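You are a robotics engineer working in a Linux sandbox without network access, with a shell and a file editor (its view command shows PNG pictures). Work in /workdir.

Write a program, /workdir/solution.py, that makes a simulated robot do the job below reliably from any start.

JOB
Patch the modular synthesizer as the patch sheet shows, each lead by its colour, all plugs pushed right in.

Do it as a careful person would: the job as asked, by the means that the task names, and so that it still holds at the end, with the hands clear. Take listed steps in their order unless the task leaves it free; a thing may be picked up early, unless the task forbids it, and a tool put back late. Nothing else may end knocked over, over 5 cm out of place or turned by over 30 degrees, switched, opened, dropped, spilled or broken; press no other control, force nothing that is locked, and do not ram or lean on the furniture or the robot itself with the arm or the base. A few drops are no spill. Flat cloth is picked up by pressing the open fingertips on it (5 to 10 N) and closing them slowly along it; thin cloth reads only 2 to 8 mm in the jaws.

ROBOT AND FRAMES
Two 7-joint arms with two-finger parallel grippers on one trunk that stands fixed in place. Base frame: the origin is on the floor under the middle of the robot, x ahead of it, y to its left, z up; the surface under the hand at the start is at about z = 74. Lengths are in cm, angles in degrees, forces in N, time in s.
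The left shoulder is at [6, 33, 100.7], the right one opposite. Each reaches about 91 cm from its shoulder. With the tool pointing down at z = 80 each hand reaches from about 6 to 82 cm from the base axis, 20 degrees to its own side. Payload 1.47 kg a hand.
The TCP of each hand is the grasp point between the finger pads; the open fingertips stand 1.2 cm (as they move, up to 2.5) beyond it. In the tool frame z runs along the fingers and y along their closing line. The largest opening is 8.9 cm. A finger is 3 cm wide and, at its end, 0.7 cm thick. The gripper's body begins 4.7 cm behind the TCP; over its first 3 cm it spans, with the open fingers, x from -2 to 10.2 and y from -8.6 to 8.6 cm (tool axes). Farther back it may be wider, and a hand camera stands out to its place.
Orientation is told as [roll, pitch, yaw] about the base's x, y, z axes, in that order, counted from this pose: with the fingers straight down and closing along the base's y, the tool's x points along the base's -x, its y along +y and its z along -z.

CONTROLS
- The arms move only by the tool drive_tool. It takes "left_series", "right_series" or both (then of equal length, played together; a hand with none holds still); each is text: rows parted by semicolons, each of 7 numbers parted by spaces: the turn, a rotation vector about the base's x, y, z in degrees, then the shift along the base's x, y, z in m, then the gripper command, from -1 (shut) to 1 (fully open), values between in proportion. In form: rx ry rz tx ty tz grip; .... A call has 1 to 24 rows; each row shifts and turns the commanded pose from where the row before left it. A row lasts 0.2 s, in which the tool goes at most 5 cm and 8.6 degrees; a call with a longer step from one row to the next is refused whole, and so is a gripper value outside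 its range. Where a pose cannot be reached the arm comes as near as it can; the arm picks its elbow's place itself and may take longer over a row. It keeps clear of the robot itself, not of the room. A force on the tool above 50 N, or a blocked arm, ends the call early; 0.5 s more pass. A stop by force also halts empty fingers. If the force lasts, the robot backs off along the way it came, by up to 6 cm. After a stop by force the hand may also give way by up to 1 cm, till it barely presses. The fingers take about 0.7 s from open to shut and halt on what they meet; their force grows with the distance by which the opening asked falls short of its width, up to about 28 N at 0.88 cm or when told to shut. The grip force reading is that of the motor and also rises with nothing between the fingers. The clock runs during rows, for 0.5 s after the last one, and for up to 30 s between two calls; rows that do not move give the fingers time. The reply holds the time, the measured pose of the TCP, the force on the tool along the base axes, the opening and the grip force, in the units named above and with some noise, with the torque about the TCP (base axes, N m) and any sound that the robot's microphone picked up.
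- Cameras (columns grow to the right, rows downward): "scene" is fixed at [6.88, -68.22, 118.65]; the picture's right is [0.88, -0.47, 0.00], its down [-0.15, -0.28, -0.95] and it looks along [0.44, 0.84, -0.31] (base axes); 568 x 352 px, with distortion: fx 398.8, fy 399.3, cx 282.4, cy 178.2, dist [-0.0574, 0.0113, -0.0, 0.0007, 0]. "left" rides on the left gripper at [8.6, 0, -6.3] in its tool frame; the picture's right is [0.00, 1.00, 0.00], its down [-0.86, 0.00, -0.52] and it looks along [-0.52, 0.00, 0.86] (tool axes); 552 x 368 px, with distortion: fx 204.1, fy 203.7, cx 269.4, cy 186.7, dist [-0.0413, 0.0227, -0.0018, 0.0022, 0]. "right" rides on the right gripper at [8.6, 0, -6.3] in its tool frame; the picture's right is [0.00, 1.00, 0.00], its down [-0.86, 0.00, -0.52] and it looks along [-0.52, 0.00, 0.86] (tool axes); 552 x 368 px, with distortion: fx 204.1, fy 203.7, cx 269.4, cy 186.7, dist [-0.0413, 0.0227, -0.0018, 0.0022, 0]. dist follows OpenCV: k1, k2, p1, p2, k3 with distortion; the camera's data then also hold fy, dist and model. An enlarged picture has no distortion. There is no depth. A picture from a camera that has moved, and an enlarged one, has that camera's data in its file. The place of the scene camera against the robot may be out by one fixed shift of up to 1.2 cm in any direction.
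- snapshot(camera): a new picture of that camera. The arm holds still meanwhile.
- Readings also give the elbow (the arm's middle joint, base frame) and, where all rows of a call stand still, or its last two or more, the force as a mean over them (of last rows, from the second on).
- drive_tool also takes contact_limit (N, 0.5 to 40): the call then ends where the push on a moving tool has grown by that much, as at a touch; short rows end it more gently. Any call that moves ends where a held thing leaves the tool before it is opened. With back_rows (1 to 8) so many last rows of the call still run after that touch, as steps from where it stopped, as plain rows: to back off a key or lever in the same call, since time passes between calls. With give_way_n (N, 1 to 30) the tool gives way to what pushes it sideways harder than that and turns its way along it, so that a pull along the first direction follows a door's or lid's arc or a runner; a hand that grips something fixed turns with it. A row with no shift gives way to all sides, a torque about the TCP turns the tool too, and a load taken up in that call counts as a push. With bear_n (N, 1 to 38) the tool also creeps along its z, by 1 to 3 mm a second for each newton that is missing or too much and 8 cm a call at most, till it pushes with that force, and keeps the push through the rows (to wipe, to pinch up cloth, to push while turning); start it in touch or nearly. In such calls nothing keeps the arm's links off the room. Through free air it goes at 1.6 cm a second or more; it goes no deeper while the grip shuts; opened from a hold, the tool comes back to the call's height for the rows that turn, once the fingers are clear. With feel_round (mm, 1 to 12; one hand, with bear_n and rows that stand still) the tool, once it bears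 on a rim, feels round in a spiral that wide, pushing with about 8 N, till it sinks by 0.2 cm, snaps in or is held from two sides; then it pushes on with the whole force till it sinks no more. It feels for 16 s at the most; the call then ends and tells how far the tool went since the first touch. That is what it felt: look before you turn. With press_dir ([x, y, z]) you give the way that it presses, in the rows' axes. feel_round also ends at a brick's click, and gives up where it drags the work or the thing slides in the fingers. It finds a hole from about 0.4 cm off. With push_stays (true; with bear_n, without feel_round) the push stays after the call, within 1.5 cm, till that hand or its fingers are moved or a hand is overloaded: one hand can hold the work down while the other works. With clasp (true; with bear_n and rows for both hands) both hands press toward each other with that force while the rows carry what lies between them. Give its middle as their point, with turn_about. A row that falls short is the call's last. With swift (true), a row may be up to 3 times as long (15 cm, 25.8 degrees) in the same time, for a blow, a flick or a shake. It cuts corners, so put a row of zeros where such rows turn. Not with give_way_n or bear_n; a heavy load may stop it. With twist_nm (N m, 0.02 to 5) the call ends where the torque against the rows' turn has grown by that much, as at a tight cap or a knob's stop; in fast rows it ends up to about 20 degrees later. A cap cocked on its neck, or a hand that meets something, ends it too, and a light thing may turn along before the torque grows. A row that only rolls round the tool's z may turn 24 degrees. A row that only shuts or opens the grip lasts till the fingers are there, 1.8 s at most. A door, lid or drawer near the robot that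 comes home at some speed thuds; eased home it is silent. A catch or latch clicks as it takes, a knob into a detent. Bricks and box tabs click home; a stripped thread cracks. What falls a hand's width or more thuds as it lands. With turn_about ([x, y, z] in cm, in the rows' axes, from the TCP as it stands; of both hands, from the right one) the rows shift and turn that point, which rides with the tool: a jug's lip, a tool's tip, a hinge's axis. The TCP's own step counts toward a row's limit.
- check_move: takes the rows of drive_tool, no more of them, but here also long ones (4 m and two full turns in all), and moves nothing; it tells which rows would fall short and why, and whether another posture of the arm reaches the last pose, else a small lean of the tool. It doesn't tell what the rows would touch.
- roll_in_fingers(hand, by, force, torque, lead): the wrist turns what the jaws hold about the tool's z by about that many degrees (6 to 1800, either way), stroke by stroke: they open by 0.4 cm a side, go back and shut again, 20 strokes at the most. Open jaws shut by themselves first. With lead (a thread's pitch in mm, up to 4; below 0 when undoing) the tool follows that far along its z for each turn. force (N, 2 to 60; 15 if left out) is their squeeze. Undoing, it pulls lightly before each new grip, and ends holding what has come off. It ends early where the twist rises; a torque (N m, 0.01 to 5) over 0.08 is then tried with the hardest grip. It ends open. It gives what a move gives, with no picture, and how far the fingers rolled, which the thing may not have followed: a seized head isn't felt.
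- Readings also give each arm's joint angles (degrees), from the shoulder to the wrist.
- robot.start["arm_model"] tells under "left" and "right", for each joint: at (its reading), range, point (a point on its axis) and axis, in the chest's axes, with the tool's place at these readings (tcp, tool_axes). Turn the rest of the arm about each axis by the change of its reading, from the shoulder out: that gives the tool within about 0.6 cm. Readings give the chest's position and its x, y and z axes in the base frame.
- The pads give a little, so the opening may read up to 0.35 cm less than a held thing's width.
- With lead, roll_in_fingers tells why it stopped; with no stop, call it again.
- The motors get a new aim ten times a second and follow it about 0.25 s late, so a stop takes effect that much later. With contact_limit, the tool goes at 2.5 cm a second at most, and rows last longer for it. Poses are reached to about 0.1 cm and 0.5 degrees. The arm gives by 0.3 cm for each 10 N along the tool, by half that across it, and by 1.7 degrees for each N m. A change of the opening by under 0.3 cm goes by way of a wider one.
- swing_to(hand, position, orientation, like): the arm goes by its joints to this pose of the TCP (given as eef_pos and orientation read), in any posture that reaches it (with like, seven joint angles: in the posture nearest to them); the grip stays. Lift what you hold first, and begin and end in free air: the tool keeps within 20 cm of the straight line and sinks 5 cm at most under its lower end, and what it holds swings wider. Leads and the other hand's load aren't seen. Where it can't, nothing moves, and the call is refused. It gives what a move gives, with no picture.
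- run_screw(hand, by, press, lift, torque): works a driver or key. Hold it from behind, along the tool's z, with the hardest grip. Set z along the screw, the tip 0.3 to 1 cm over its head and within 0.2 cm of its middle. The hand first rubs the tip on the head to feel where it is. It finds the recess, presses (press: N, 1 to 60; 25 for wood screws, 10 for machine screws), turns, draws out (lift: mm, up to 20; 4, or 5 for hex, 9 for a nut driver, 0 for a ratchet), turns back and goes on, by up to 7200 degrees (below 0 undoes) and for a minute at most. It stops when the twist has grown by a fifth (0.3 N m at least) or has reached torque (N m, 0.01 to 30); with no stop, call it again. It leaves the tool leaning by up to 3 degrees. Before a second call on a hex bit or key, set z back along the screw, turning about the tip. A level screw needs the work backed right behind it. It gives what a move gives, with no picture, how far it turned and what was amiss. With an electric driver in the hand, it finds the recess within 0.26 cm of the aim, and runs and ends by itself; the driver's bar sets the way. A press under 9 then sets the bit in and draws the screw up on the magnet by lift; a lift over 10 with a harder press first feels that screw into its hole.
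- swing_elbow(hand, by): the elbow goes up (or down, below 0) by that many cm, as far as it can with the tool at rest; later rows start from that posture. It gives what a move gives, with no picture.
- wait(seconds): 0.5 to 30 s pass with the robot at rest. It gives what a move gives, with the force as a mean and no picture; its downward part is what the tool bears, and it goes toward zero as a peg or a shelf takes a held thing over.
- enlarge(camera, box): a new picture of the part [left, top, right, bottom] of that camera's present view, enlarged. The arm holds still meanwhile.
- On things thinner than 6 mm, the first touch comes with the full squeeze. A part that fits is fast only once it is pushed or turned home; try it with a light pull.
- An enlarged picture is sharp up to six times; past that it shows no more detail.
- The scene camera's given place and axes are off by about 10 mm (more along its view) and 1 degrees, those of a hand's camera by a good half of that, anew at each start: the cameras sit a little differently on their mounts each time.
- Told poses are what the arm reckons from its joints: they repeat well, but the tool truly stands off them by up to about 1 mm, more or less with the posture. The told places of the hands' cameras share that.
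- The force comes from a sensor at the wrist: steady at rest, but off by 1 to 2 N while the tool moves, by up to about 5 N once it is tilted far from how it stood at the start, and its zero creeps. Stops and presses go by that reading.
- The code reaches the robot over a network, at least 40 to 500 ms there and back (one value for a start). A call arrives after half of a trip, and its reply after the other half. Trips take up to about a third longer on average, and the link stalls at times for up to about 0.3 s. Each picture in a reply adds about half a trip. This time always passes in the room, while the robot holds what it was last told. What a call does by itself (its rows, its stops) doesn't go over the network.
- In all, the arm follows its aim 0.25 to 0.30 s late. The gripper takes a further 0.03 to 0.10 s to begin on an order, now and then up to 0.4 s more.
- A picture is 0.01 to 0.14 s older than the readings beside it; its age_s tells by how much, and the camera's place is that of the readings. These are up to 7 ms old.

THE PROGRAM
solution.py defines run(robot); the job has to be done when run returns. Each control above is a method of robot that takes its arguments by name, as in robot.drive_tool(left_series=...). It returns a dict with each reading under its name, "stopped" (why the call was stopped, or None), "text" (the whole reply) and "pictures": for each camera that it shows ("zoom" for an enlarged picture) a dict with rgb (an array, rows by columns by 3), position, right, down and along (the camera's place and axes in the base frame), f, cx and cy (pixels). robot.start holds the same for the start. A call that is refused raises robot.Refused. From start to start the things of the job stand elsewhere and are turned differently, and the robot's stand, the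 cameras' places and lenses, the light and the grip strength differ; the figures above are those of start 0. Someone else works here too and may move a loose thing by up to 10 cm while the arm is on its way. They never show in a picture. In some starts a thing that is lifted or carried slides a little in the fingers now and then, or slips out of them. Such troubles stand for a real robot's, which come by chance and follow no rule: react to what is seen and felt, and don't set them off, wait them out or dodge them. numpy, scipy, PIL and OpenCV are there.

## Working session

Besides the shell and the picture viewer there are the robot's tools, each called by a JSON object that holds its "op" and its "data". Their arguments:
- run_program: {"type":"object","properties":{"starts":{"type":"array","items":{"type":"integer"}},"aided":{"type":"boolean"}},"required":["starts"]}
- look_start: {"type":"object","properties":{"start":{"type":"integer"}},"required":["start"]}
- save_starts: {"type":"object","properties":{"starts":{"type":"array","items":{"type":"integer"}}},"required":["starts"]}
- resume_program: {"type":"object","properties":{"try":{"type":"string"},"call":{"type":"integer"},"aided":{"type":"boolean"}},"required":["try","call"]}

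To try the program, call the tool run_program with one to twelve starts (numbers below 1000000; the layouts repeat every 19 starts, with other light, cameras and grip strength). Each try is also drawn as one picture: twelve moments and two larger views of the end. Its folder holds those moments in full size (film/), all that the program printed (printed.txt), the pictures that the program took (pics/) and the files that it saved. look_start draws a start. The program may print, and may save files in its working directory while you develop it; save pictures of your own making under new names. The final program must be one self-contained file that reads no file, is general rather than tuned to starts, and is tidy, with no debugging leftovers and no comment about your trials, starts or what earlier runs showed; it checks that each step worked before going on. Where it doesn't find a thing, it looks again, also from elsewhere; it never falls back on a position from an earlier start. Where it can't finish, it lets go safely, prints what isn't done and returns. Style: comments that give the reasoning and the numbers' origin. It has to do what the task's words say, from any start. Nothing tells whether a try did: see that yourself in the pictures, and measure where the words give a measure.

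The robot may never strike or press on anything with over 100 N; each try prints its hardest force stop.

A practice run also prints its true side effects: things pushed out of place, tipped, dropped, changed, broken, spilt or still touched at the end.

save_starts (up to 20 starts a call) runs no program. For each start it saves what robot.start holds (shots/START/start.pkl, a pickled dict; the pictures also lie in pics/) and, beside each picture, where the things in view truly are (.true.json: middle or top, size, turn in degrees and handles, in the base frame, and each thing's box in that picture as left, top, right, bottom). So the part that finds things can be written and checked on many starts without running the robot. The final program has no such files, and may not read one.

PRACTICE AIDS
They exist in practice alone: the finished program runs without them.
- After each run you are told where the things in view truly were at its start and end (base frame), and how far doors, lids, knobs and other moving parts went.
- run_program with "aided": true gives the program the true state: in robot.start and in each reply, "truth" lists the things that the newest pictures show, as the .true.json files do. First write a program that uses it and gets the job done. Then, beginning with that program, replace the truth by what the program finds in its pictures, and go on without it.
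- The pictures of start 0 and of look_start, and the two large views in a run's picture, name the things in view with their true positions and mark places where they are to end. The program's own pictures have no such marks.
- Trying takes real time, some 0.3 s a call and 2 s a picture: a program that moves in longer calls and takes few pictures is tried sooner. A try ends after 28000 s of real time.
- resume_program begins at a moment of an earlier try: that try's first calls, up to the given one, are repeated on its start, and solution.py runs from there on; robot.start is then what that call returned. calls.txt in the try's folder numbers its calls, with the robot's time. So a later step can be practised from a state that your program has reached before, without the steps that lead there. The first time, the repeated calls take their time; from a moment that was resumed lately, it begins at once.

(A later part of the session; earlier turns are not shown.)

{"op": "run_program", "data": {"starts": [210,211,214,218,219,220,222,224,225,226,227,215], "aided": true}}

```text
start 210: the program ran to its end; ended at 768 s after 475 calls; force stops 0; side effects: none; picture: runs/036_start210/film.png
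truly, at the start (base frame, cm): yellow synth lead middle [40.0, 33.5, 74.4]; yellow mini plug middle [46.2, 39.5, 74.5], turned -62.0 degrees; yellow mini plug middle [49.4, 36.2, 74.5], turned -61.0 degrees; red synth lead middle [37.9, 30.6, 74.3]; red mini plug middle [46.5, 26.0, 74.6], turned -128.0 degrees; red mini plug middle [43.5, 24.1, 74.5], turned -126.0 degrees; blue synth lead middle [33.2, -9.3, 74.3]; blue mini plug middle [41.8, -8.1, 74.5], turned -97.0 degrees; blue mini plug middle [42.4, -12.6, 74.5], turned -97.0 degrees; green synth lead middle [27.1, -17.4, 74.3]; green mini plug middle [36.9, -16.9, 74.5], turned -100.0 degrees; green mini plug middle [35.0, -21.1, 74.5], turned -100.0 degrees; amplifier gain knob middle [53.4, -10.7, 85.9], turned to -40.0 degrees (shut -140.0, open 140.0); amplifier offset knob middle [53.8, -14.9, 85.9], turned to 25.0 degrees (shut -140.0, open 140.0); envelope decay knob middle [53.0, -5.4, 85.9], turned to 70.0 degrees (shut -140.0, open 140.0); filter resonance knob middle [52.6, 0.0, 85.9], turned to 25.0 degrees (shut -140.0, open 140.0)
truly, at the end (base frame, cm): yellow synth lead middle [43.3, 7.3, 78.9]; yellow mini plug middle [49.5, 1.9, 80.6], turned -81.0 degrees; yellow mini plug middle [48.6, 13.8, 80.6], turned -86.0 degrees; red synth lead middle [43.9, 5.5, 78.6]; red mini plug middle [49.3, 4.9, 80.6], turned -136.0 degrees; red mini plug middle [49.1, 7.9, 80.6], turned 110.0 degrees; blue synth lead middle [41.7, -5.5, 81.0]; blue mini plug middle [49.8, -1.1, 80.6], turned -86.0 degrees; blue mini plug middle [50.5, -10.1, 80.6], turned -106.0 degrees; green synth lead middle [41.9, -10.5, 81.6]; green mini plug middle [50.2, -7.1, 80.6], turned -85.0 degrees; green mini plug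 middle [50.7, -13.1, 80.6], turned -107.0 degrees; lfo rate knob middle [51.4, 15.6, 85.9], turned to -40.0 degrees (shut -140.0, open 140.0); amplifier offset knob middle [53.8, -14.9, 85.9], turned to 25.0 degrees (shut -140.0, open 140.0); oscillator tune knob middle [51.8, 9.6, 85.9], turned to 25.0 degrees (shut -140.0, open 140.0); microphone clip middle [41.5, -38.0, 76.6], turned -90.0 degrees
truly, parts that move: amplifier gain knob turns from -140 (shut) to 140 (open) degrees: -40 at the start, -40 to -40 on the way, -40 at the end; amplifier offset knob turns from -140 (shut) to 140 (open) degrees: 25 at the start, 25 to 25 on the way, 25 at the end; envelope decay knob turns from -140 (shut) to 140 (open) degrees: 70 at the start, 70 to 70 on the way, 70 at the end; filter resonance knob turns from -140 (shut) to 140 (open) degrees: 25 at the start, 25 to 25 on the way, 25 at the end; lfo rate knob turns from -140 (shut) to 140 (open) degrees: -40 at the start, -40 to -40 on the way, -40 at the end; oscillator tune knob turns from -140 (shut) to 140 (open) degrees: 25 at the start, 25 to 25 on the way, 25 at the end; filter frequency knob turns from -140 (shut) to 140 (open) degrees: -40 at the start, -40 to -40 on the way, -40 at the end
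475 in: 8 worst 0.10
475 All plugs are right in.

start 211: the program ran to its end; ended at 913 s after 477 calls; force stops 0; side effects: none; picture: runs/036_start211/film.png
truly, at the start (base frame, cm): yellow synth lead middle [48.0, 30.9, 74.3]; yellow mini plug middle [56.5, 29.1, 74.5], turned -118.0 degrees; yellow mini plug middle [55.6, 24.6, 74.5], turned -118.0 degrees; red synth lead middle [36.4, -1.9, 74.2]; red mini plug middle [45.2, 2.3, 74.5], turned -77.0 degrees; red mini plug middle [45.0, -2.3, 74.5], turned -77.0 degrees; blue synth lead middle [44.2, -11.2, 74.3]; blue mini plug middle [52.5, -9.0, 74.5], turned -90.0 degrees; blue mini plug middle [53.7, -13.4, 74.5], turned -90.0 degrees; green synth lead middle [40.8, -22.5, 74.3]; green mini plug middle [50.5, -24.1, 74.5], turned -112.0 degrees; green mini plug middle [47.7, -27.7, 74.5], turned -111.0 degrees; amplifier offset knob middle [62.9, -16.7, 85.9], turned to 25.0 degrees (shut -140.0, open 140.0); amplifier gain knob middle [63.0, -12.5, 85.9], turned to -40.0 degrees (shut -140.0, open 140.0); envelope decay knob middle [63.2, -7.1, 85.9], turned to 70.0 degrees (shut -140.0, open 140.0); oscillator tune knob middle [63.7, 7.9, 85.9], turned to 25.0 degrees (shut -140.0, open 140.0)
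truly, at the end (base frame, cm): yellow synth lead middle [52.6, 6.5, 80.8]; yellow mini plug middle [61.0, 12.5, 80.6], turned -75.0 degrees; yellow mini plug middle [60.6, 0.5, 80.6], turned -92.0 degrees; red synth lead middle [52.2, 5.8, 81.6]; red mini plug middle [60.8, 6.5, 80.6], turned -93.0 degrees; red mini plug middle [60.7, 3.5, 80.6], turned -108.0 degrees; blue synth lead middle [52.2, -5.8, 80.5]; blue mini plug middle [60.5, -2.5, 80.6], turned -98.0 degrees; blue mini plug middle [60.1, -11.5, 80.6], turned -119.0 degrees; green synth lead middle [52.9, -9.3, 80.9]; green mini plug middle [60.1, -14.5, 80.6], turned -92.0 degrees; green mini plug middle [60.3, -8.5, 80.6], turned -119.0 degrees
truly, parts that move: amplifier offset knob turns from -140 (shut) to 140 (open) degrees: 25 at the start, 25 to 25 on the way, 25 at the end; amplifier gain knob turns from -140 (shut) to 140 (open) degrees: -40 at the start, -40 to -40 on the way, -40 at the end; envelope decay knob turns from -140 (shut) to 140 (open) degrees: 70 at the start, 70 to 70 on the way, 70 at the end; oscillator tune knob turns from -140 (shut) to 140 (open) degrees: 25 at the start, 25 to 25 on the way, 25 at the end; lfo rate knob turns from -140 (shut) to 140 (open) degrees: -40 at the start, -40 to -40 on the way, -40 at the end; filter resonance knob turns from -140 (shut) to 140 (open) degrees: 25 at the start, 25 to 25 on the way, 25 at the end; filter frequency knob turns from -140 (shut) to 140 (open) degrees: -40 at the start, -40 to -40 on the way, -40 at the end
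477 in: 8 worst 0.14
477 All plugs are right in.

start 214: the program ran to its end; ended at 980 s after 547 calls; force stops 0; side effects: none; picture: runs/036_start214/film.png
truly, at the start (base frame, cm): yellow synth lead middle [42.5, 28.6, 74.3]; yellow mini plug middle [51.1, 27.2, 74.5], turned -115.0 degrees; yellow mini plug middle [50.3, 22.7, 74.5], turned -115.0 degrees; red synth lead middle [39.1, 1.2, 74.3]; red mini plug middle [47.9, 5.5, 74.5], turned -76.0 degrees; red mini plug middle [47.8, 1.0, 74.5], turned -76.0 degrees; blue synth lead middle [36.4, -6.8, 74.3]; blue mini plug middle [45.0, -6.4, 74.5], turned -102.0 degrees; blue mini plug middle [45.3, -10.9, 74.5], turned -102.0 degrees; green synth lead middle [42.1, -32.8, 74.3]; green mini plug middle [51.8, -32.9, 74.5], turned -103.0 degrees; green mini plug middle [49.7, -36.9, 74.5], turned -103.0 degrees; amplifier offset knob middle [57.9, -18.6, 85.9], turned to 25.0 degrees (shut -140.0, open 140.0); amplifier gain knob middle [58.0, -14.4, 85.9], turned to -40.0 degrees (shut -140.0, open 140.0); envelope decay knob middle [58.1, -9.0, 85.9], turned to 70.0 degrees (shut -140.0, open 140.0); lfo rate knob middle [58.6, 12.0, 85.9], turned to -40.0 degrees (shut -140.0, open 140.0)
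truly, at the end (base frame, cm): yellow synth lead middle [52.3, 4.0, 78.9]; yellow mini plug middle [55.7, 10.6, 80.6], turned -93.0 degrees; yellow mini plug middle [55.4, -1.4, 80.6], turned -125.0 degrees; red synth lead middle [47.7, 2.1, 81.6]; red mini plug middle [55.5, 1.6, 80.6], turned -93.0 degrees; red mini plug middle [55.6, 4.6, 80.6], turned 113.0 degrees; blue synth lead middle [47.0, -7.8, 80.8]; blue mini plug middle [55.3, -4.4, 80.6], turned -91.0 degrees; blue mini plug middle [55.1, -13.4, 80.6], turned -107.0 degrees; green synth lead middle [47.5, -12.3, 81.0]; green mini plug middle [55.1, -16.4, 80.6], turned -91.0 degrees; green mini plug middle [55.2, -10.4, 80.6], turned -99.0 degrees; amplifier offset knob middle [57.9, -18.6, 85.9], turned to 25.0 degrees (shut -140.0, open 140.0); amplifier gain knob middle [58.0, -14.4, 85.9], turned to -40.0 degrees (shut -140.0, open 140.0); lfo rate knob middle [58.7, 12.0, 85.9], turned to -40.0 degrees (shut -140.0, open 140.0)
truly, parts that move: amplifier offset knob turns from -140 (shut) to 140 (open) degrees: 25 at the start, 25 to 25 on the way, 25 at the end; amplifier gain knob turns from -140 (shut) to 140 (open) degrees: -40 at the start, -40 to -40 on the way, -40 at the end; envelope decay knob turns from -140 (shut) to 140 (open) degrees: 70 at the start, 70 to 70 on the way, 70 at the end; lfo rate knob turns from -140 (shut) to 140 (open) degrees: -40 at the start, -40 to -40 on the way, -40 at the end; oscillator tune knob turns from -140 (shut) to 140 (open) degrees: 25 at the start, 25 to 25 on the way, 25 at the end; filter frequency knob turns from -140 (shut) to 140 (open) degrees: -40 at the start, -40 to -40 on the way, -40 at the end; filter resonance knob turns from -140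 (shut) to 140 (open) degrees: 25 at the start, 25 to 25 on the way, 25 at the end
196 Setback: the fingers missed the red lead.
209 Setback: the fingers came down on something.
547 in: 8 worst 0.10
547 All plugs are right in.

start 218: the program ran to its end; ended at 639 s after 422 calls; force stops 0; side effects: none; picture: runs/036_start218/film.png
truly, at the start (base frame, cm): yellow synth lead middle [33.4, 32.6, 74.3]; yellow mini plug middle [39.2, 39.0, 74.5], turned -58.0 degrees; yellow mini plug middle [42.6, 35.9, 74.5], turned -58.0 degrees; red synth lead middle [33.9, 26.0, 74.3]; red mini plug middle [42.6, 30.5, 74.5], turned -75.0 degrees; red mini plug middle [42.6, 26.0, 74.5], turned -75.0 degrees; blue synth lead middle [27.5, 3.6, 74.2]; blue mini plug middle [36.2, 3.7, 74.5], turned -105.0 degrees; blue mini plug middle [36.3, -0.9, 74.5], turned -105.0 degrees; green synth lead middle [30.5, -13.0, 74.3]; green mini plug middle [40.2, -13.0, 74.5], turned -102.0 degrees; green mini plug middle [38.2, -17.0, 74.5], turned -102.0 degrees; amplifier offset knob middle [55.3, -4.9, 85.9], turned to 25.0 degrees (shut -140.0, open 140.0); amplifier gain knob middle [55.2, -0.7, 85.9], turned to -40.0 degrees (shut -140.0, open 140.0); envelope decay knob middle [54.9, 4.7, 85.9], turned to 70.0 degrees (shut -140.0, open 140.0); filter resonance knob middle [54.7, 10.1, 85.9], turned to 25.0 degrees (shut -140.0, open 140.0)
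truly, at the end (base frame, cm): yellow synth lead middle [45.9, 16.7, 79.1]; yellow mini plug middle [51.7, 12.1, 80.6], turned -73.0 degrees; yellow mini plug middle [51.1, 24.0, 80.6], turned -82.0 degrees; red synth lead middle [43.7, 15.6, 80.0]; red mini plug middle [51.6, 15.1, 80.6], turned -72.0 degrees; red mini plug middle [51.4, 18.0, 80.6], turned -89.0 degrees; blue synth lead middle [43.8, 5.2, 80.8]; blue mini plug middle [51.8, 9.1, 80.6], turned -88.0 degrees; blue mini plug middle [52.2, 0.1, 80.6], turned -103.0 degrees; green synth lead middle [44.8, 1.8, 81.2]; green mini plug middle [52.4, -2.9, 80.6], turned -87.0 degrees; green mini plug middle [52.1, 3.1, 80.6], turned -113.0 degrees; lfo rate knob middle [54.0, 25.7, 85.9], turned to -40.0 degrees (shut -140.0, open 140.0); oscillator tune knob middle [54.3, 19.7, 85.9], turned to 25.0 degrees (shut -140.0, open 140.0); filter frequency knob middle [54.5, 14.3, 85.9], turned to -40.0 degrees (shut -140.0, open 140.0); microphone clip middle [46.5, -33.0, 76.6], turned -90.0 degrees
truly, parts that move: amplifier offset knob turns from -140 (shut) to 140 (open) degrees: 25 at the start, 25 to 25 on the way, 25 at the end; amplifier gain knob turns from -140 (shut) to 140 (open) degrees: -40 at the start, -40 to -40 on the way, -40 at the end; envelope decay knob turns from -140 (shut) to 140 (open) degrees: 70 at the start, 70 to 70 on the way, 70 at the end; filter resonance knob turns from -140 (shut) to 140 (open) degrees: 25 at the start, 25 to 25 on the way, 25 at the end; lfo rate knob turns from -140 (shut) to 140 (open) degrees: -40 at the start, -40 to -40 on the way, -40 at the end; oscillator tune knob turns from -140 (shut) to 140 (open) degrees: 25 at the start, 25 to 25 on the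 way, 25 at the end; filter frequency knob turns from -140 (shut) to 140 (open) degrees: -40 at the start, -40 to -40 on the way, -40 at the end
307 Setback: the arm fell short.
308 Setback in getting clear: the arm fell short.
309 Setback in getting clear: the arm fell short.
422 in: 8 worst 0.10
422 All plugs are right in.

start 219: the program ran to its end; ended at 803 s after 486 calls; force stops 0; side effects: none; picture: runs/036_start219/film.png
truly, at the start (base frame, cm): yellow synth lead middle [37.3, 27.9, 74.3]; yellow mini plug middle [45.6, 30.5, 74.5], turned -88.0 degrees; yellow mini plug middle [47.0, 26.2, 74.5], turned -88.0 degrees; red synth lead middle [41.1, 7.1, 74.3]; red mini plug middle [50.2, 10.6, 74.5], turned -82.0 degrees; red mini plug middle [49.7, 6.0, 74.5], turned -82.0 degrees; blue synth lead middle [39.1, -1.4, 74.3]; blue mini plug middle [47.1, 1.8, 74.5], turned -84.0 degrees; blue mini plug middle [48.8, -2.4, 74.5], turned -84.0 degrees; green synth lead middle [42.7, -18.7, 74.3]; green mini plug middle [51.1, -13.6, 74.5], turned -71.0 degrees; green mini plug middle [51.4, -18.1, 74.5], turned -71.0 degrees; amplifier offset knob middle [61.3, -12.4, 85.9], turned to 25.0 degrees (shut -140.0, open 140.0); amplifier gain knob middle [61.5, -8.2, 85.9], turned to -40.0 degrees (shut -140.0, open 140.0); envelope decay knob middle [61.7, -2.8, 85.9], turned to 70.0 degrees (shut -140.0, open 140.0); filter resonance knob middle [62.0, 2.6, 85.9], turned to 25.0 degrees (shut -140.0, open 140.0)
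truly, at the end (base frame, cm): yellow synth lead middle [54.9, 9.7, 78.7]; yellow mini plug middle [59.2, 4.8, 80.6], turned -68.0 degrees; yellow mini plug middle [59.7, 16.8, 80.6], turned -87.0 degrees; red synth lead middle [54.1, 8.1, 81.3]; red mini plug middle [59.4, 10.8, 80.6], turned -89.0 degrees; red mini plug middle [59.3, 7.8, 80.6], turned -62.0 degrees; blue synth lead middle [50.4, -2.4, 81.1]; blue mini plug middle [59.0, 1.8, 80.6], turned -84.0 degrees; blue mini plug middle [58.6, -7.2, 80.6], turned -98.0 degrees; green synth lead middle [50.1, -6.7, 81.0]; green mini plug middle [58.8, -4.2, 80.6], turned -92.0 degrees; green mini plug middle [58.5, -10.2, 80.6], turned -113.0 degrees
truly, parts that move: amplifier offset knob turns from -140 (shut) to 140 (open) degrees: 25 at the start, 25 to 25 on the way, 25 at the end; amplifier gain knob turns from -140 (shut) to 140 (open) degrees: -40 at the start, -40 to -40 on the way, -40 at the end; envelope decay knob turns from -140 (shut) to 140 (open) degrees: 70 at the start, 70 to 70 on the way, 70 at the end; filter resonance knob turns from -140 (shut) to 140 (open) degrees: 25 at the start, 25 to 25 on the way, 25 at the end; filter frequency knob turns from -140 (shut) to 140 (open) degrees: -40 at the start, -40 to -40 on the way, -40 at the end; oscillator tune knob turns from -140 (shut) to 140 (open) degrees: 25 at the start, 25 to 25 on the way, 25 at the end; lfo rate knob turns from -140 (shut) to 140 (open) degrees: -40 at the start, -40 to -40 on the way, -40 at the end
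40 Setback: no posture of the arm is clear.
232 Setback: the lead is caught on something.
486 in: 8 worst 0.18
486 All plugs are right in.

start 220: the program ran to its end; ended at 2262 s after 1067 calls; force stops 0; side effects: none; picture: runs/036_start220/film.png
truly, at the start (base frame, cm): yellow synth lead middle [47.7, 20.2, 74.3]; yellow mini plug middle [53.8, 26.4, 74.5], turned -61.0 degrees; yellow mini plug middle [57.0, 23.1, 74.5], turned -61.0 degrees; red synth lead middle [39.4, 9.9, 74.3]; red mini plug middle [48.8, 7.1, 74.5], turned -119.0 degrees; red mini plug middle [45.7, 3.9, 74.5], turned -119.0 degrees; blue synth lead middle [41.0, -11.4, 74.3]; blue mini plug middle [49.6, -11.0, 74.5], turned -103.0 degrees; blue mini plug middle [49.8, -15.5, 74.5], turned -103.0 degrees; green synth lead middle [52.0, -26.9, 74.3]; green mini plug middle [61.7, -27.0, 74.5], turned -103.0 degrees; green mini plug middle [59.6, -31.0, 74.5], turned -103.0 degrees; oscillator tune knob middle [62.1, 8.0, 85.9], turned to 25.0 degrees (shut -140.0, open 140.0); lfo rate knob middle [63.0, 13.9, 85.9], turned to -40.0 degrees (shut -140.0, open 140.0); filter frequency knob middle [61.3, 2.7, 85.9], turned to -40.0 degrees (shut -140.0, open 140.0); filter resonance knob middle [60.7, -1.5, 85.9], turned to 25.0 degrees (shut -140.0, open 140.0)
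truly, at the end (base frame, cm): yellow synth lead middle [54.6, 6.6, 79.9]; yellow mini plug middle [58.1, 1.0, 80.6], turned -84.0 degrees; yellow mini plug middle [59.9, 12.9, 80.6], turned -101.0 degrees; red synth lead middle [51.3, 11.2, 77.8]; red mini plug middle [48.8, 18.8, 74.7], turned 20.0 degrees; red mini plug middle [59.0, 6.9, 80.6], turned 89.0 degrees; blue synth lead middle [49.2, -4.2, 80.1]; blue mini plug middle [57.7, -2.0, 80.6], turned -103.0 degrees; blue mini plug middle [56.3, -10.8, 80.6], turned -122.0 degrees; green synth lead middle [51.7, -7.7, 79.4]; green mini plug middle [56.8, -7.9, 80.6], turned -42.0 degrees; green mini plug middle [55.9, -13.8, 80.6], turned -102.0 degrees; amplifier offset knob middle [58.4, -16.3, 85.9], turned to 25.0 degrees (shut -140.0, open 140.0); amplifier gain knob middle [59.1, -12.2, 85.9], turned to -40.0 degrees (shut -140.0, open 140.0)
truly, parts that move: oscillator tune knob turns from -140 (shut) to 140 (open) degrees: 25 at the start, 25 to 25 on the way, 25 at the end; lfo rate knob turns from -140 (shut) to 140 (open) degrees: -40 at the start, -40 to -40 on the way, -40 at the end; filter frequency knob turns from -140 (shut) to 140 (open) degrees: -40 at the start, -40 to -40 on the way, -40 at the end; filter resonance knob turns from -140 (shut) to 140 (open) degrees: 25 at the start, 25 to 25 on the way, 25 at the end; amplifier offset knob turns from -140 (shut) to 140 (open) degrees: 25 at the start, 25 to 25 on the way, 25 at the end; amplifier gain knob turns from -140 (shut) to 140 (open) degrees: -40 at the start, -40 to -40 on the way, -40 at the end; envelope decay knob turns from -140 (shut) to 140 (open) degrees: 70 at the start, 70 to 70 on the way, 70 at the end
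487 Setback: the fingers came down on something.
1043 Setback: stopped in row 8 (left hand): the arm was blocked (forearm on something outside); the commanded pose is now the measured one.
1044 Setback in getting clear: stopped in row 3 (left hand): the arm was blocked (forearm on something outside); the commanded pose is now the measured one
1067 in: 7 worst 0.10
1067 Not done: red plug in jack 5.

start 222: the program ran to its end; ended at 732 s after 449 calls; force stops 0; side effects: none; picture: runs/036_start222/film.png
truly, at the start (base frame, cm): yellow synth lead middle [39.5, 31.6, 74.3]; yellow mini plug middle [47.9, 29.3, 74.5], turned -121.0 degrees; yellow mini plug middle [46.7, 24.9, 74.5], turned -121.0 degrees; red synth lead middle [28.1, -2.1, 74.2]; red mini plug middle [35.8, 4.0, 74.5], turned -64.0 degrees; red mini plug middle [36.6, -0.5, 74.5], turned -64.0 degrees; blue synth lead middle [26.8, -8.8, 74.4]; blue mini plug middle [34.4, -4.8, 74.6], turned -76.0 degrees; blue mini plug middle [36.6, -8.8, 74.5], turned -80.0 degrees; green synth lead middle [38.8, -23.8, 74.3]; green mini plug middle [47.8, -27.5, 74.5], turned -124.0 degrees; green mini plug middle [44.3, -30.4, 74.5], turned -124.0 degrees; lfo rate knob middle [54.0, 14.6, 85.9], turned to -40.0 degrees (shut -140.0, open 140.0); oscillator tune knob middle [54.1, 8.6, 85.9], turned to 25.0 degrees (shut -140.0, open 140.0); filter frequency knob middle [54.2, 3.2, 85.9], turned to -40.0 degrees (shut -140.0, open 140.0); amplifier offset knob middle [54.5, -16.0, 85.9], turned to 25.0 degrees (shut -140.0, open 140.0)
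truly, at the end (base frame, cm): yellow synth lead middle [45.9, 6.2, 79.0]; yellow mini plug middle [51.4, 1.1, 80.6], turned -68.0 degrees; yellow mini plug middle [51.1, 13.1, 80.6], turned -90.0 degrees; red synth lead middle [45.3, 8.0, 78.8]; red mini plug middle [51.3, 7.1, 80.6], turned -7.0 degrees; red mini plug middle [51.3, 4.1, 80.6], turned -88.0 degrees; blue synth lead middle [43.3, -6.8, 80.2]; blue mini plug middle [51.4, -1.9, 80.6], turned -64.0 degrees; blue mini plug middle [51.6, -10.9, 80.6], turned -88.0 degrees; green synth lead middle [44.2, -9.0, 81.1]; green mini plug middle [51.6, -13.9, 80.6], turned -95.0 degrees; green mini plug middle [51.5, -7.9, 80.6], turned -115.0 degrees; amplifier offset knob middle [54.6, -16.0, 85.9], turned to 25.0 degrees (shut -140.0, open 140.0); lfo rate knob middle [54.0, 14.6, 85.9], turned to -40.0 degrees (shut -140.0, open 140.0); amplifier gain knob middle [54.5, -11.8, 85.9], turned to -40.0 degrees (shut -140.0, open 140.0); oscillator tune knob middle [54.1, 8.6, 85.9], turned to 25.0 degrees (shut -140.0, open 140.0)
truly, parts that move: lfo rate knob turns from -140 (shut) to 140 (open) degrees: -40 at the start, -40 to -40 on the way, -40 at the end; oscillator tune knob turns from -140 (shut) to 140 (open) degrees: 25 at the start, 25 to 25 on the way, 25 at the end; filter frequency knob turns from -140 (shut) to 140 (open) degrees: -40 at the start, -40 to -40 on the way, -40 at the end; amplifier offset knob turns from -140 (shut) to 140 (open) degrees: 25 at the start, 25 to 25 on the way, 25 at the end; amplifier gain knob turns from -140 (shut) to 140 (open) degrees: -40 at the start, -40 to -40 on the way, -40 at the end; envelope decay knob turns from -140 (shut) to 140 (open) degrees: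 70 at the start, 70 to 70 on the way, 70 at the end; filter resonance knob turns from -140 (shut) to 140 (open) degrees: 25 at the start, 25 to 25 on the way, 25 at the end
194 Setback: the fingers missed the red lead.
449 in: 8 worst 0.10
449 All plugs are right in.

start 224: the program ran to its end; ended at 1236 s after 702 calls; force stops 0; side effects: none; picture: runs/036_start224/film.png
truly, at the start (base frame, cm): yellow synth lead middle [39.8, 34.7, 74.3]; yellow mini plug middle [48.5, 35.1, 74.5], turned -103.0 degrees; yellow mini plug middle [48.7, 30.5, 74.5], turned -103.0 degrees; red synth lead middle [38.0, 17.0, 74.3]; red mini plug middle [47.6, 15.1, 74.5], turned -114.0 degrees; red mini plug middle [44.7, 11.5, 74.5], turned -114.0 degrees; blue synth lead middle [35.0, -5.9, 74.3]; blue mini plug middle [43.3, -8.5, 74.5], turned -122.0 degrees; blue mini plug middle [42.0, -12.8, 74.5], turned -122.0 degrees; green synth lead middle [39.7, -31.0, 74.3]; green mini plug middle [46.1, -23.6, 74.5], turned -53.0 degrees; green mini plug middle [47.8, -27.8, 74.5], turned -53.0 degrees; amplifier offset knob middle [59.2, -12.1, 85.9], turned to 25.0 degrees (shut -140.0, open 140.0); oscillator tune knob middle [58.8, 12.5, 85.9], turned to 25.0 degrees (shut -140.0, open 140.0); lfo rate knob middle [58.8, 18.5, 85.9], turned to -40.0 degrees (shut -140.0, open 140.0); amplifier gain knob middle [59.1, -7.9, 85.9], turned to -40.0 degrees (shut -140.0, open 140.0)
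truly, at the end (base frame, cm): yellow synth lead middle [51.1, 9.2, 78.5]; yellow mini plug middle [56.0, 4.9, 80.6], turned -69.0 degrees; yellow mini plug middle [55.9, 16.9, 80.6], turned -89.0 degrees; red synth lead middle [50.5, 9.4, 79.2]; red mini plug middle [56.0, 8.0, 80.6], turned 100.0 degrees; red mini plug middle [56.0, 10.9, 80.6], turned 94.0 degrees; blue synth lead middle [47.9, -1.7, 80.7]; blue mini plug middle [56.1, 1.9, 80.6], turned -94.0 degrees; blue mini plug middle [56.2, -7.0, 80.6], turned -112.0 degrees; green synth lead middle [48.8, -5.4, 81.0]; green mini plug middle [56.2, -10.0, 80.6], turned -91.0 degrees; green mini plug middle [56.2, -4.1, 80.6], turned -110.0 degrees; lfo rate knob middle [58.8, 18.5, 85.9], turned to -40.0 degrees (shut -140.0, open 140.0); oscillator tune knob middle [58.9, 12.5, 85.9], turned to 25.0 degrees (shut -140.0, open 140.0); amplifier offset knob middle [59.2, -12.1, 85.9], turned to 25.0 degrees (shut -140.0, open 140.0); microphone clip middle [46.5, -43.0, 76.6], turned -90.0 degrees
truly, parts that move: amplifier offset knob turns from -140 (shut) to 140 (open) degrees: 25 at the start, 25 to 25 on the way, 25 at the end; oscillator tune knob turns from -140 (shut) to 140 (open) degrees: 25 at the start, 25 to 25 on the way, 25 at the end; lfo rate knob turns from -140 (shut) to 140 (open) degrees: -40 at the start, -40 to -40 on the way, -40 at the end; amplifier gain knob turns from -140 (shut) to 140 (open) degrees: -40 at the start, -40 to -40 on the way, -40 at the end; envelope decay knob turns from -140 (shut) to 140 (open) degrees: 70 at the start, 70 to 70 on the way, 70 at the end; filter resonance knob turns from -140 (shut) to 140 (open) degrees: 25 at the start, 25 to 25 on the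 way, 25 at the end; filter frequency knob turns from -140 (shut) to 140 (open) degrees: -40 at the start, -40 to -40 on the way, -40 at the end
220 Setback: the lead is caught on something.
242 Setback: the lead is caught on something.
702 in: 8 worst 0.14
702 All plugs are right in.

start 225: the program ran to its end; ended at 707 s after 446 calls; force stops 0; side effects: none; picture: runs/036_start225/film.png
truly, at the start (base frame, cm): yellow synth lead middle [33.0, 29.1, 74.3]; yellow mini plug middle [41.7, 29.7, 74.5], turned -102.0 degrees; yellow mini plug middle [41.9, 25.1, 74.5], turned -102.0 degrees; red synth lead middle [31.9, 11.0, 74.3]; red mini plug middle [41.7, 10.5, 74.5], turned -106.0 degrees; red mini plug middle [39.4, 6.6, 74.5], turned -106.0 degrees; blue synth lead middle [31.9, -2.9, 74.3]; blue mini plug middle [40.5, -3.7, 74.5], turned -111.0 degrees; blue mini plug middle [40.1, -8.3, 74.5], turned -111.0 degrees; green synth lead middle [35.5, -25.5, 74.3]; green mini plug middle [45.1, -27.3, 74.5], turned -113.0 degrees; green mini plug middle [42.3, -30.9, 74.5], turned -113.0 degrees; amplifier gain knob middle [56.7, -15.4, 85.9], turned to -40.0 degrees (shut -140.0, open 140.0); envelope decay knob middle [56.7, -10.0, 85.9], turned to 70.0 degrees (shut -140.0, open 140.0); amplifier offset knob middle [56.8, -19.6, 85.9], turned to 25.0 degrees (shut -140.0, open 140.0); filter resonance knob middle [56.7, -4.6, 85.9], turned to 25.0 degrees (shut -140.0, open 140.0)
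truly, at the end (base frame, cm): yellow synth lead middle [48.2, 2.5, 79.1]; yellow mini plug middle [53.8, -2.5, 80.6], turned -75.0 degrees; yellow mini plug middle [53.7, 9.5, 80.6], turned -89.0 degrees; red synth lead middle [45.4, 1.0, 80.8]; red mini plug middle [53.8, 3.5, 80.6], turned -73.0 degrees; red mini plug middle [53.8, 0.5, 80.6], turned -91.0 degrees; blue synth lead middle [45.5, -10.1, 80.6]; blue mini plug middle [53.8, -5.5, 80.6], turned -70.0 degrees; blue mini plug middle [53.8, -14.5, 80.6], turned -89.0 degrees; green synth lead middle [46.2, -12.9, 81.5]; green mini plug middle [53.9, -17.5, 80.6], turned -91.0 degrees; green mini plug middle [53.8, -11.5, 80.6], turned -109.0 degrees; amplifier offset knob middle [56.8, -19.6, 85.9], turned to 25.0 degrees (shut -140.0, open 140.0); amplifier gain knob middle [56.8, -15.4, 85.9], turned to -40.0 degrees (shut -140.0, open 140.0); lfo rate knob middle [56.6, 11.0, 85.9], turned to -40.0 degrees (shut -140.0, open 140.0); envelope decay knob middle [56.7, -10.0, 85.9], turned to 70.0 degrees (shut -140.0, open 140.0)
truly, parts that move: amplifier gain knob turns from -140 (shut) to 140 (open) degrees: -40 at the start, -40 to -40 on the way, -40 at the end; envelope decay knob turns from -140 (shut) to 140 (open) degrees: 70 at the start, 70 to 70 on the way, 70 at the end; amplifier offset knob turns from -140 (shut) to 140 (open) degrees: 25 at the start, 25 to 25 on the way, 25 at the end; filter resonance knob turns from -140 (shut) to 140 (open) degrees: 25 at the start, 25 to 25 on the way, 25 at the end; lfo rate knob turns from -140 (shut) to 140 (open) degrees: -40 at the start, -40 to -40 on the way, -40 at the end; filter frequency knob turns from -140 (shut) to 140 (open) degrees: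 -40 at the start, -40 to -40 on the way, -40 at the end; oscillator tune knob turns from -140 (shut) to 140 (open) degrees: 25 at the start, 25 to 25 on the way, 25 at the end
446 in: 8 worst 0.14
446 All plugs are right in.

start 226: the program ran to its end; ended at 654 s after 432 calls; force stops 0; side effects: none; picture: runs/036_start226/film.png
truly, at the start (base frame, cm): yellow synth lead middle [43.3, 29.2, 74.3]; yellow mini plug middle [51.8, 27.4, 74.5], turned -117.0 degrees; yellow mini plug middle [50.9, 23.0, 74.5], turned -117.0 degrees; red synth lead middle [24.1, 8.8, 74.2]; red mini plug middle [33.9, 9.4, 74.5], turned -99.0 degrees; red mini plug middle [32.1, 5.3, 74.5], turned -99.0 degrees; blue synth lead middle [29.0, -10.5, 74.3]; blue mini plug middle [37.5, -12.4, 74.5], turned -118.0 degrees; blue mini plug middle [36.5, -16.8, 74.5], turned -118.0 degrees; green synth lead middle [40.7, -32.4, 74.3]; green mini plug middle [50.2, -34.6, 74.5], turned -115.0 degrees; green mini plug middle [47.3, -38.1, 74.5], turned -115.0 degrees; lfo rate knob middle [51.8, 9.1, 85.9], turned to -40.0 degrees (shut -140.0, open 140.0); oscillator tune knob middle [51.4, 3.1, 85.9], turned to 25.0 degrees (shut -140.0, open 140.0); amplifier offset knob middle [49.9, -21.4, 85.9], turned to 25.0 degrees (shut -140.0, open 140.0); amplifier gain knob middle [50.2, -17.2, 85.9], turned to -40.0 degrees (shut -140.0, open 140.0)
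truly, at the end (base frame, cm): yellow synth lead middle [42.4, 1.3, 79.5]; yellow mini plug middle [48.1, -4.2, 80.6], turned -77.0 degrees; yellow mini plug middle [48.8, 7.8, 80.6], turned -92.0 degrees; red synth lead middle [40.0, -0.5, 80.6]; red mini plug middle [48.4, 1.8, 80.6], turned -77.0 degrees; red mini plug middle [48.2, -1.2, 80.6], turned -93.0 degrees; blue synth lead middle [39.4, -10.3, 80.7]; blue mini plug middle [47.9, -7.2, 80.6], turned -92.0 degrees; blue mini plug middle [47.3, -16.2, 80.6], turned -110.0 degrees; green synth lead middle [39.9, -14.2, 81.0]; green mini plug middle [47.2, -19.2, 80.6], turned -92.0 degrees; green mini plug middle [47.5, -13.2, 80.6], turned -115.0 degrees; amplifier offset knob middle [49.9, -21.4, 85.9], turned to 25.0 degrees (shut -140.0, open 140.0); amplifier gain knob middle [50.2, -17.2, 85.9], turned to -40.0 degrees (shut -140.0, open 140.0); envelope decay knob middle [50.5, -11.8, 85.9], turned to 70.0 degrees (shut -140.0, open 140.0); lfo rate knob middle [51.8, 9.1, 85.9], turned to -40.0 degrees (shut -140.0, open 140.0)
truly, parts that move: lfo rate knob turns from -140 (shut) to 140 (open) degrees: -40 at the start, -40 to -40 on the way, -40 at the end; oscillator tune knob turns from -140 (shut) to 140 (open) degrees: 25 at the start, 25 to 25 on the way, 25 at the end; amplifier offset knob turns from -140 (shut) to 140 (open) degrees: 25 at the start, 25 to 25 on the way, 25 at the end; amplifier gain knob turns from -140 (shut) to 140 (open) degrees: -40 at the start, -40 to -40 on the way, -40 at the end; envelope decay knob turns from -140 (shut) to 140 (open) degrees: 70 at the start, 70 to 70 on the way, 70 at the end; filter resonance knob turns from -140 (shut) to 140 (open) degrees: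 25 at the start, 25 to 25 on the way, 25 at the end; filter frequency knob turns from -140 (shut) to 140 (open) degrees: -40 at the start, -40 to -40 on the way, -40 at the end
432 in: 8 worst 0.10
432 All plugs are right in.

start 227: the program ran to its end; ended at 744 s after 457 calls; force stops 0; side effects: none; picture: runs/036_start227/film.png
truly, at the start (base frame, cm): yellow synth lead middle [37.3, 34.1, 74.3]; yellow mini plug middle [45.7, 32.0, 74.5], turned -120.0 degrees; yellow mini plug middle [44.6, 27.6, 74.5], turned -120.0 degrees; red synth lead middle [32.2, 7.2, 74.2]; red mini plug middle [41.5, 10.3, 74.5], turned -84.0 degrees; red mini plug middle [40.7, 5.8, 74.5], turned -84.0 degrees; blue synth lead middle [38.5, -0.8, 74.3]; blue mini plug middle [47.1, -1.9, 74.5], turned -112.0 degrees; blue mini plug middle [46.5, -6.4, 74.5], turned -112.0 degrees; green synth lead middle [44.4, -28.1, 74.3]; green mini plug middle [53.3, -24.1, 74.5], turned -79.0 degrees; green mini plug middle [53.0, -28.7, 74.5], turned -79.0 degrees; amplifier offset knob middle [63.6, -9.8, 85.9], turned to 25.0 degrees (shut -140.0, open 140.0); amplifier gain knob middle [63.5, -5.6, 85.9], turned to -40.0 degrees (shut -140.0, open 140.0); envelope decay knob middle [63.4, -0.2, 85.9], turned to 70.0 degrees (shut -140.0, open 140.0); filter resonance knob middle [63.3, 5.2, 85.9], turned to 25.0 degrees (shut -140.0, open 140.0)
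truly, at the end (base frame, cm): yellow synth lead middle [58.8, 11.7, 82.5]; yellow mini plug middle [60.2, 19.2, 80.6], turned -88.0 degrees; yellow mini plug middle [60.4, 7.2, 80.6], turned -159.0 degrees; red synth lead middle [51.7, 12.0, 81.2]; red mini plug middle [60.3, 13.2, 80.6], turned -90.0 degrees; red mini plug middle [60.3, 10.2, 80.6], turned -114.0 degrees; blue synth lead middle [52.6, 0.5, 80.0]; blue mini plug middle [60.4, 4.2, 80.6], turned -95.0 degrees; blue mini plug middle [60.6, -4.8, 80.6], turned -110.0 degrees; green synth lead middle [54.6, -2.8, 79.5]; green mini plug middle [60.6, -1.8, 80.6], turned -5.0 degrees; green mini plug middle [60.7, -7.8, 80.6], turned -89.0 degrees
truly, parts that move: amplifier offset knob turns from -140 (shut) to 140 (open) degrees: 25 at the start, 25 to 25 on the way, 25 at the end; amplifier gain knob turns from -140 (shut) to 140 (open) degrees: -40 at the start, -40 to -40 on the way, -40 at the end; envelope decay knob turns from -140 (shut) to 140 (open) degrees: 70 at the start, 70 to 70 on the way, 70 at the end; filter resonance knob turns from -140 (shut) to 140 (open) degrees: 25 at the start, 25 to 25 on the way, 25 at the end; filter frequency knob turns from -140 (shut) to 140 (open) degrees: -40 at the start, -40 to -40 on the way, -40 at the end; oscillator tune knob turns from -140 (shut) to 140 (open) degrees: 25 at the start, 25 to 25 on the way, 25 at the end; lfo rate knob turns from -140 (shut) to 140 (open) degrees: -40 at the start, -40 to -40 on the way, -40 at the end
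91 Setback: stopped in row 3 (left hand): the held thing left the tool; the commanded pose is now the measured one.
457 in: 8 worst 0.10
457 All plugs are right in.

start 215: the program ran to its end; ended at 1256 s after 667 calls; force stops 0; side effects: none; picture: runs/036_start215/film.png
truly, at the start (base frame, cm): yellow synth lead middle [44.8, 39.6, 74.3]; yellow mini plug middle [53.1, 37.0, 74.5], turned -123.0 degrees; yellow mini plug middle [51.7, 32.6, 74.5], turned -123.0 degrees; red synth lead middle [36.3, 18.4, 74.3]; red mini plug middle [46.0, 16.8, 74.5], turned -112.0 degrees; red mini plug middle [43.2, 13.2, 74.5], turned -112.0 degrees; blue synth lead middle [35.0, -16.3, 74.3]; blue mini plug middle [43.3, -13.9, 74.5], turned -90.0 degrees; blue mini plug middle [44.5, -18.3, 74.5], turned -90.0 degrees; green synth lead middle [46.6, -25.8, 74.3]; green mini plug middle [56.3, -26.8, 74.5], turned -108.0 degrees; green mini plug middle [53.8, -30.6, 74.5], turned -108.0 degrees; amplifier gain knob middle [55.4, -13.4, 85.9], turned to -40.0 degrees (shut -140.0, open 140.0); amplifier offset knob middle [55.3, -17.6, 85.9], turned to 25.0 degrees (shut -140.0, open 140.0); envelope decay knob middle [55.4, -8.0, 85.9], turned to 70.0 degrees (shut -140.0, open 140.0); filter resonance knob middle [55.5, -2.6, 85.9], turned to 25.0 degrees (shut -140.0, open 140.0)
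truly, at the end (base frame, cm): yellow synth lead middle [46.7, 3.4, 80.9]; yellow mini plug middle [52.6, -0.5, 80.6], turned -76.0 degrees; yellow mini plug middle [52.8, 11.5, 80.6], turned -95.0 degrees; red synth lead middle [49.9, 0.1, 81.6]; red mini plug middle [52.7, 5.5, 80.6], turned 116.0 degrees; red mini plug middle [52.7, 2.5, 80.6], turned 138.0 degrees; blue synth lead middle [44.8, -7.0, 79.7]; blue mini plug middle [52.6, -3.5, 80.6], turned -90.0 degrees; blue mini plug middle [52.5, -12.5, 80.6], turned -112.0 degrees; green synth lead middle [46.6, -10.1, 79.4]; green mini plug middle [52.5, -9.5, 80.6], turned -42.0 degrees; green mini plug middle [52.4, -15.5, 80.6], turned -91.0 degrees; amplifier offset knob middle [55.3, -17.6, 85.9], turned to 25.0 degrees (shut -140.0, open 140.0); amplifier gain knob middle [55.4, -13.4, 85.9], turned to -40.0 degrees (shut -140.0, open 140.0); lfo rate knob middle [55.7, 13.0, 85.9], turned to -40.0 degrees (shut -140.0, open 140.0); envelope decay knob middle [55.5, -8.0, 85.9], turned to 70.0 degrees (shut -140.0, open 140.0)
truly, parts that move: amplifier gain knob turns from -140 (shut) to 140 (open) degrees: -40 at the start, -40 to -40 on the way, -40 at the end; amplifier offset knob turns from -140 (shut) to 140 (open) degrees: 25 at the start, 25 to 25 on the way, 25 at the end; envelope decay knob turns from -140 (shut) to 140 (open) degrees: 70 at the start, 70 to 70 on the way, 70 at the end; filter resonance knob turns from -140 (shut) to 140 (open) degrees: 25 at the start, 25 to 25 on the way, 25 at the end; lfo rate knob turns from -140 (shut) to 140 (open) degrees: -40 at the start, -40 to -40 on the way, -40 at the end; filter frequency knob turns from -140 (shut) to 140 (open) degrees: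 -40 at the start, -40 to -40 on the way, -40 at the end; oscillator tune knob turns from -140 (shut) to 140 (open) degrees: 25 at the start, 25 to 25 on the way, 25 at the end
267 Setback: the lead is caught on something.
297 Setback: the lead is caught on something.
667 in: 8 worst 0.14
667 All plugs are right in.
```

```bash
cd /workdir && ls && wc -l src/*.py && ls runs | tail -15
```

```text
build.py
exp
pics
runs
shots
solution.py
src
src_v1
src_v2
src_v3
src_v4
src_v5
start0
tmp
   90 src/dev.py
  134 src/p1_geometry.py
  165 src/p2_boards.py
   72 src/p3_sheet.py
  249 src/p4_plugs.py
  323 src/p5_arm.py
  110 src/p6_holds.py
  643 src/p7_job.py
 1786 total
035_start95
035_start98
035_start99
036_start210
036_start211
036_start214
036_start215
036_start218
036_start219
036_start220
036_start222
036_start224
036_start225
036_start226
036_start227
```

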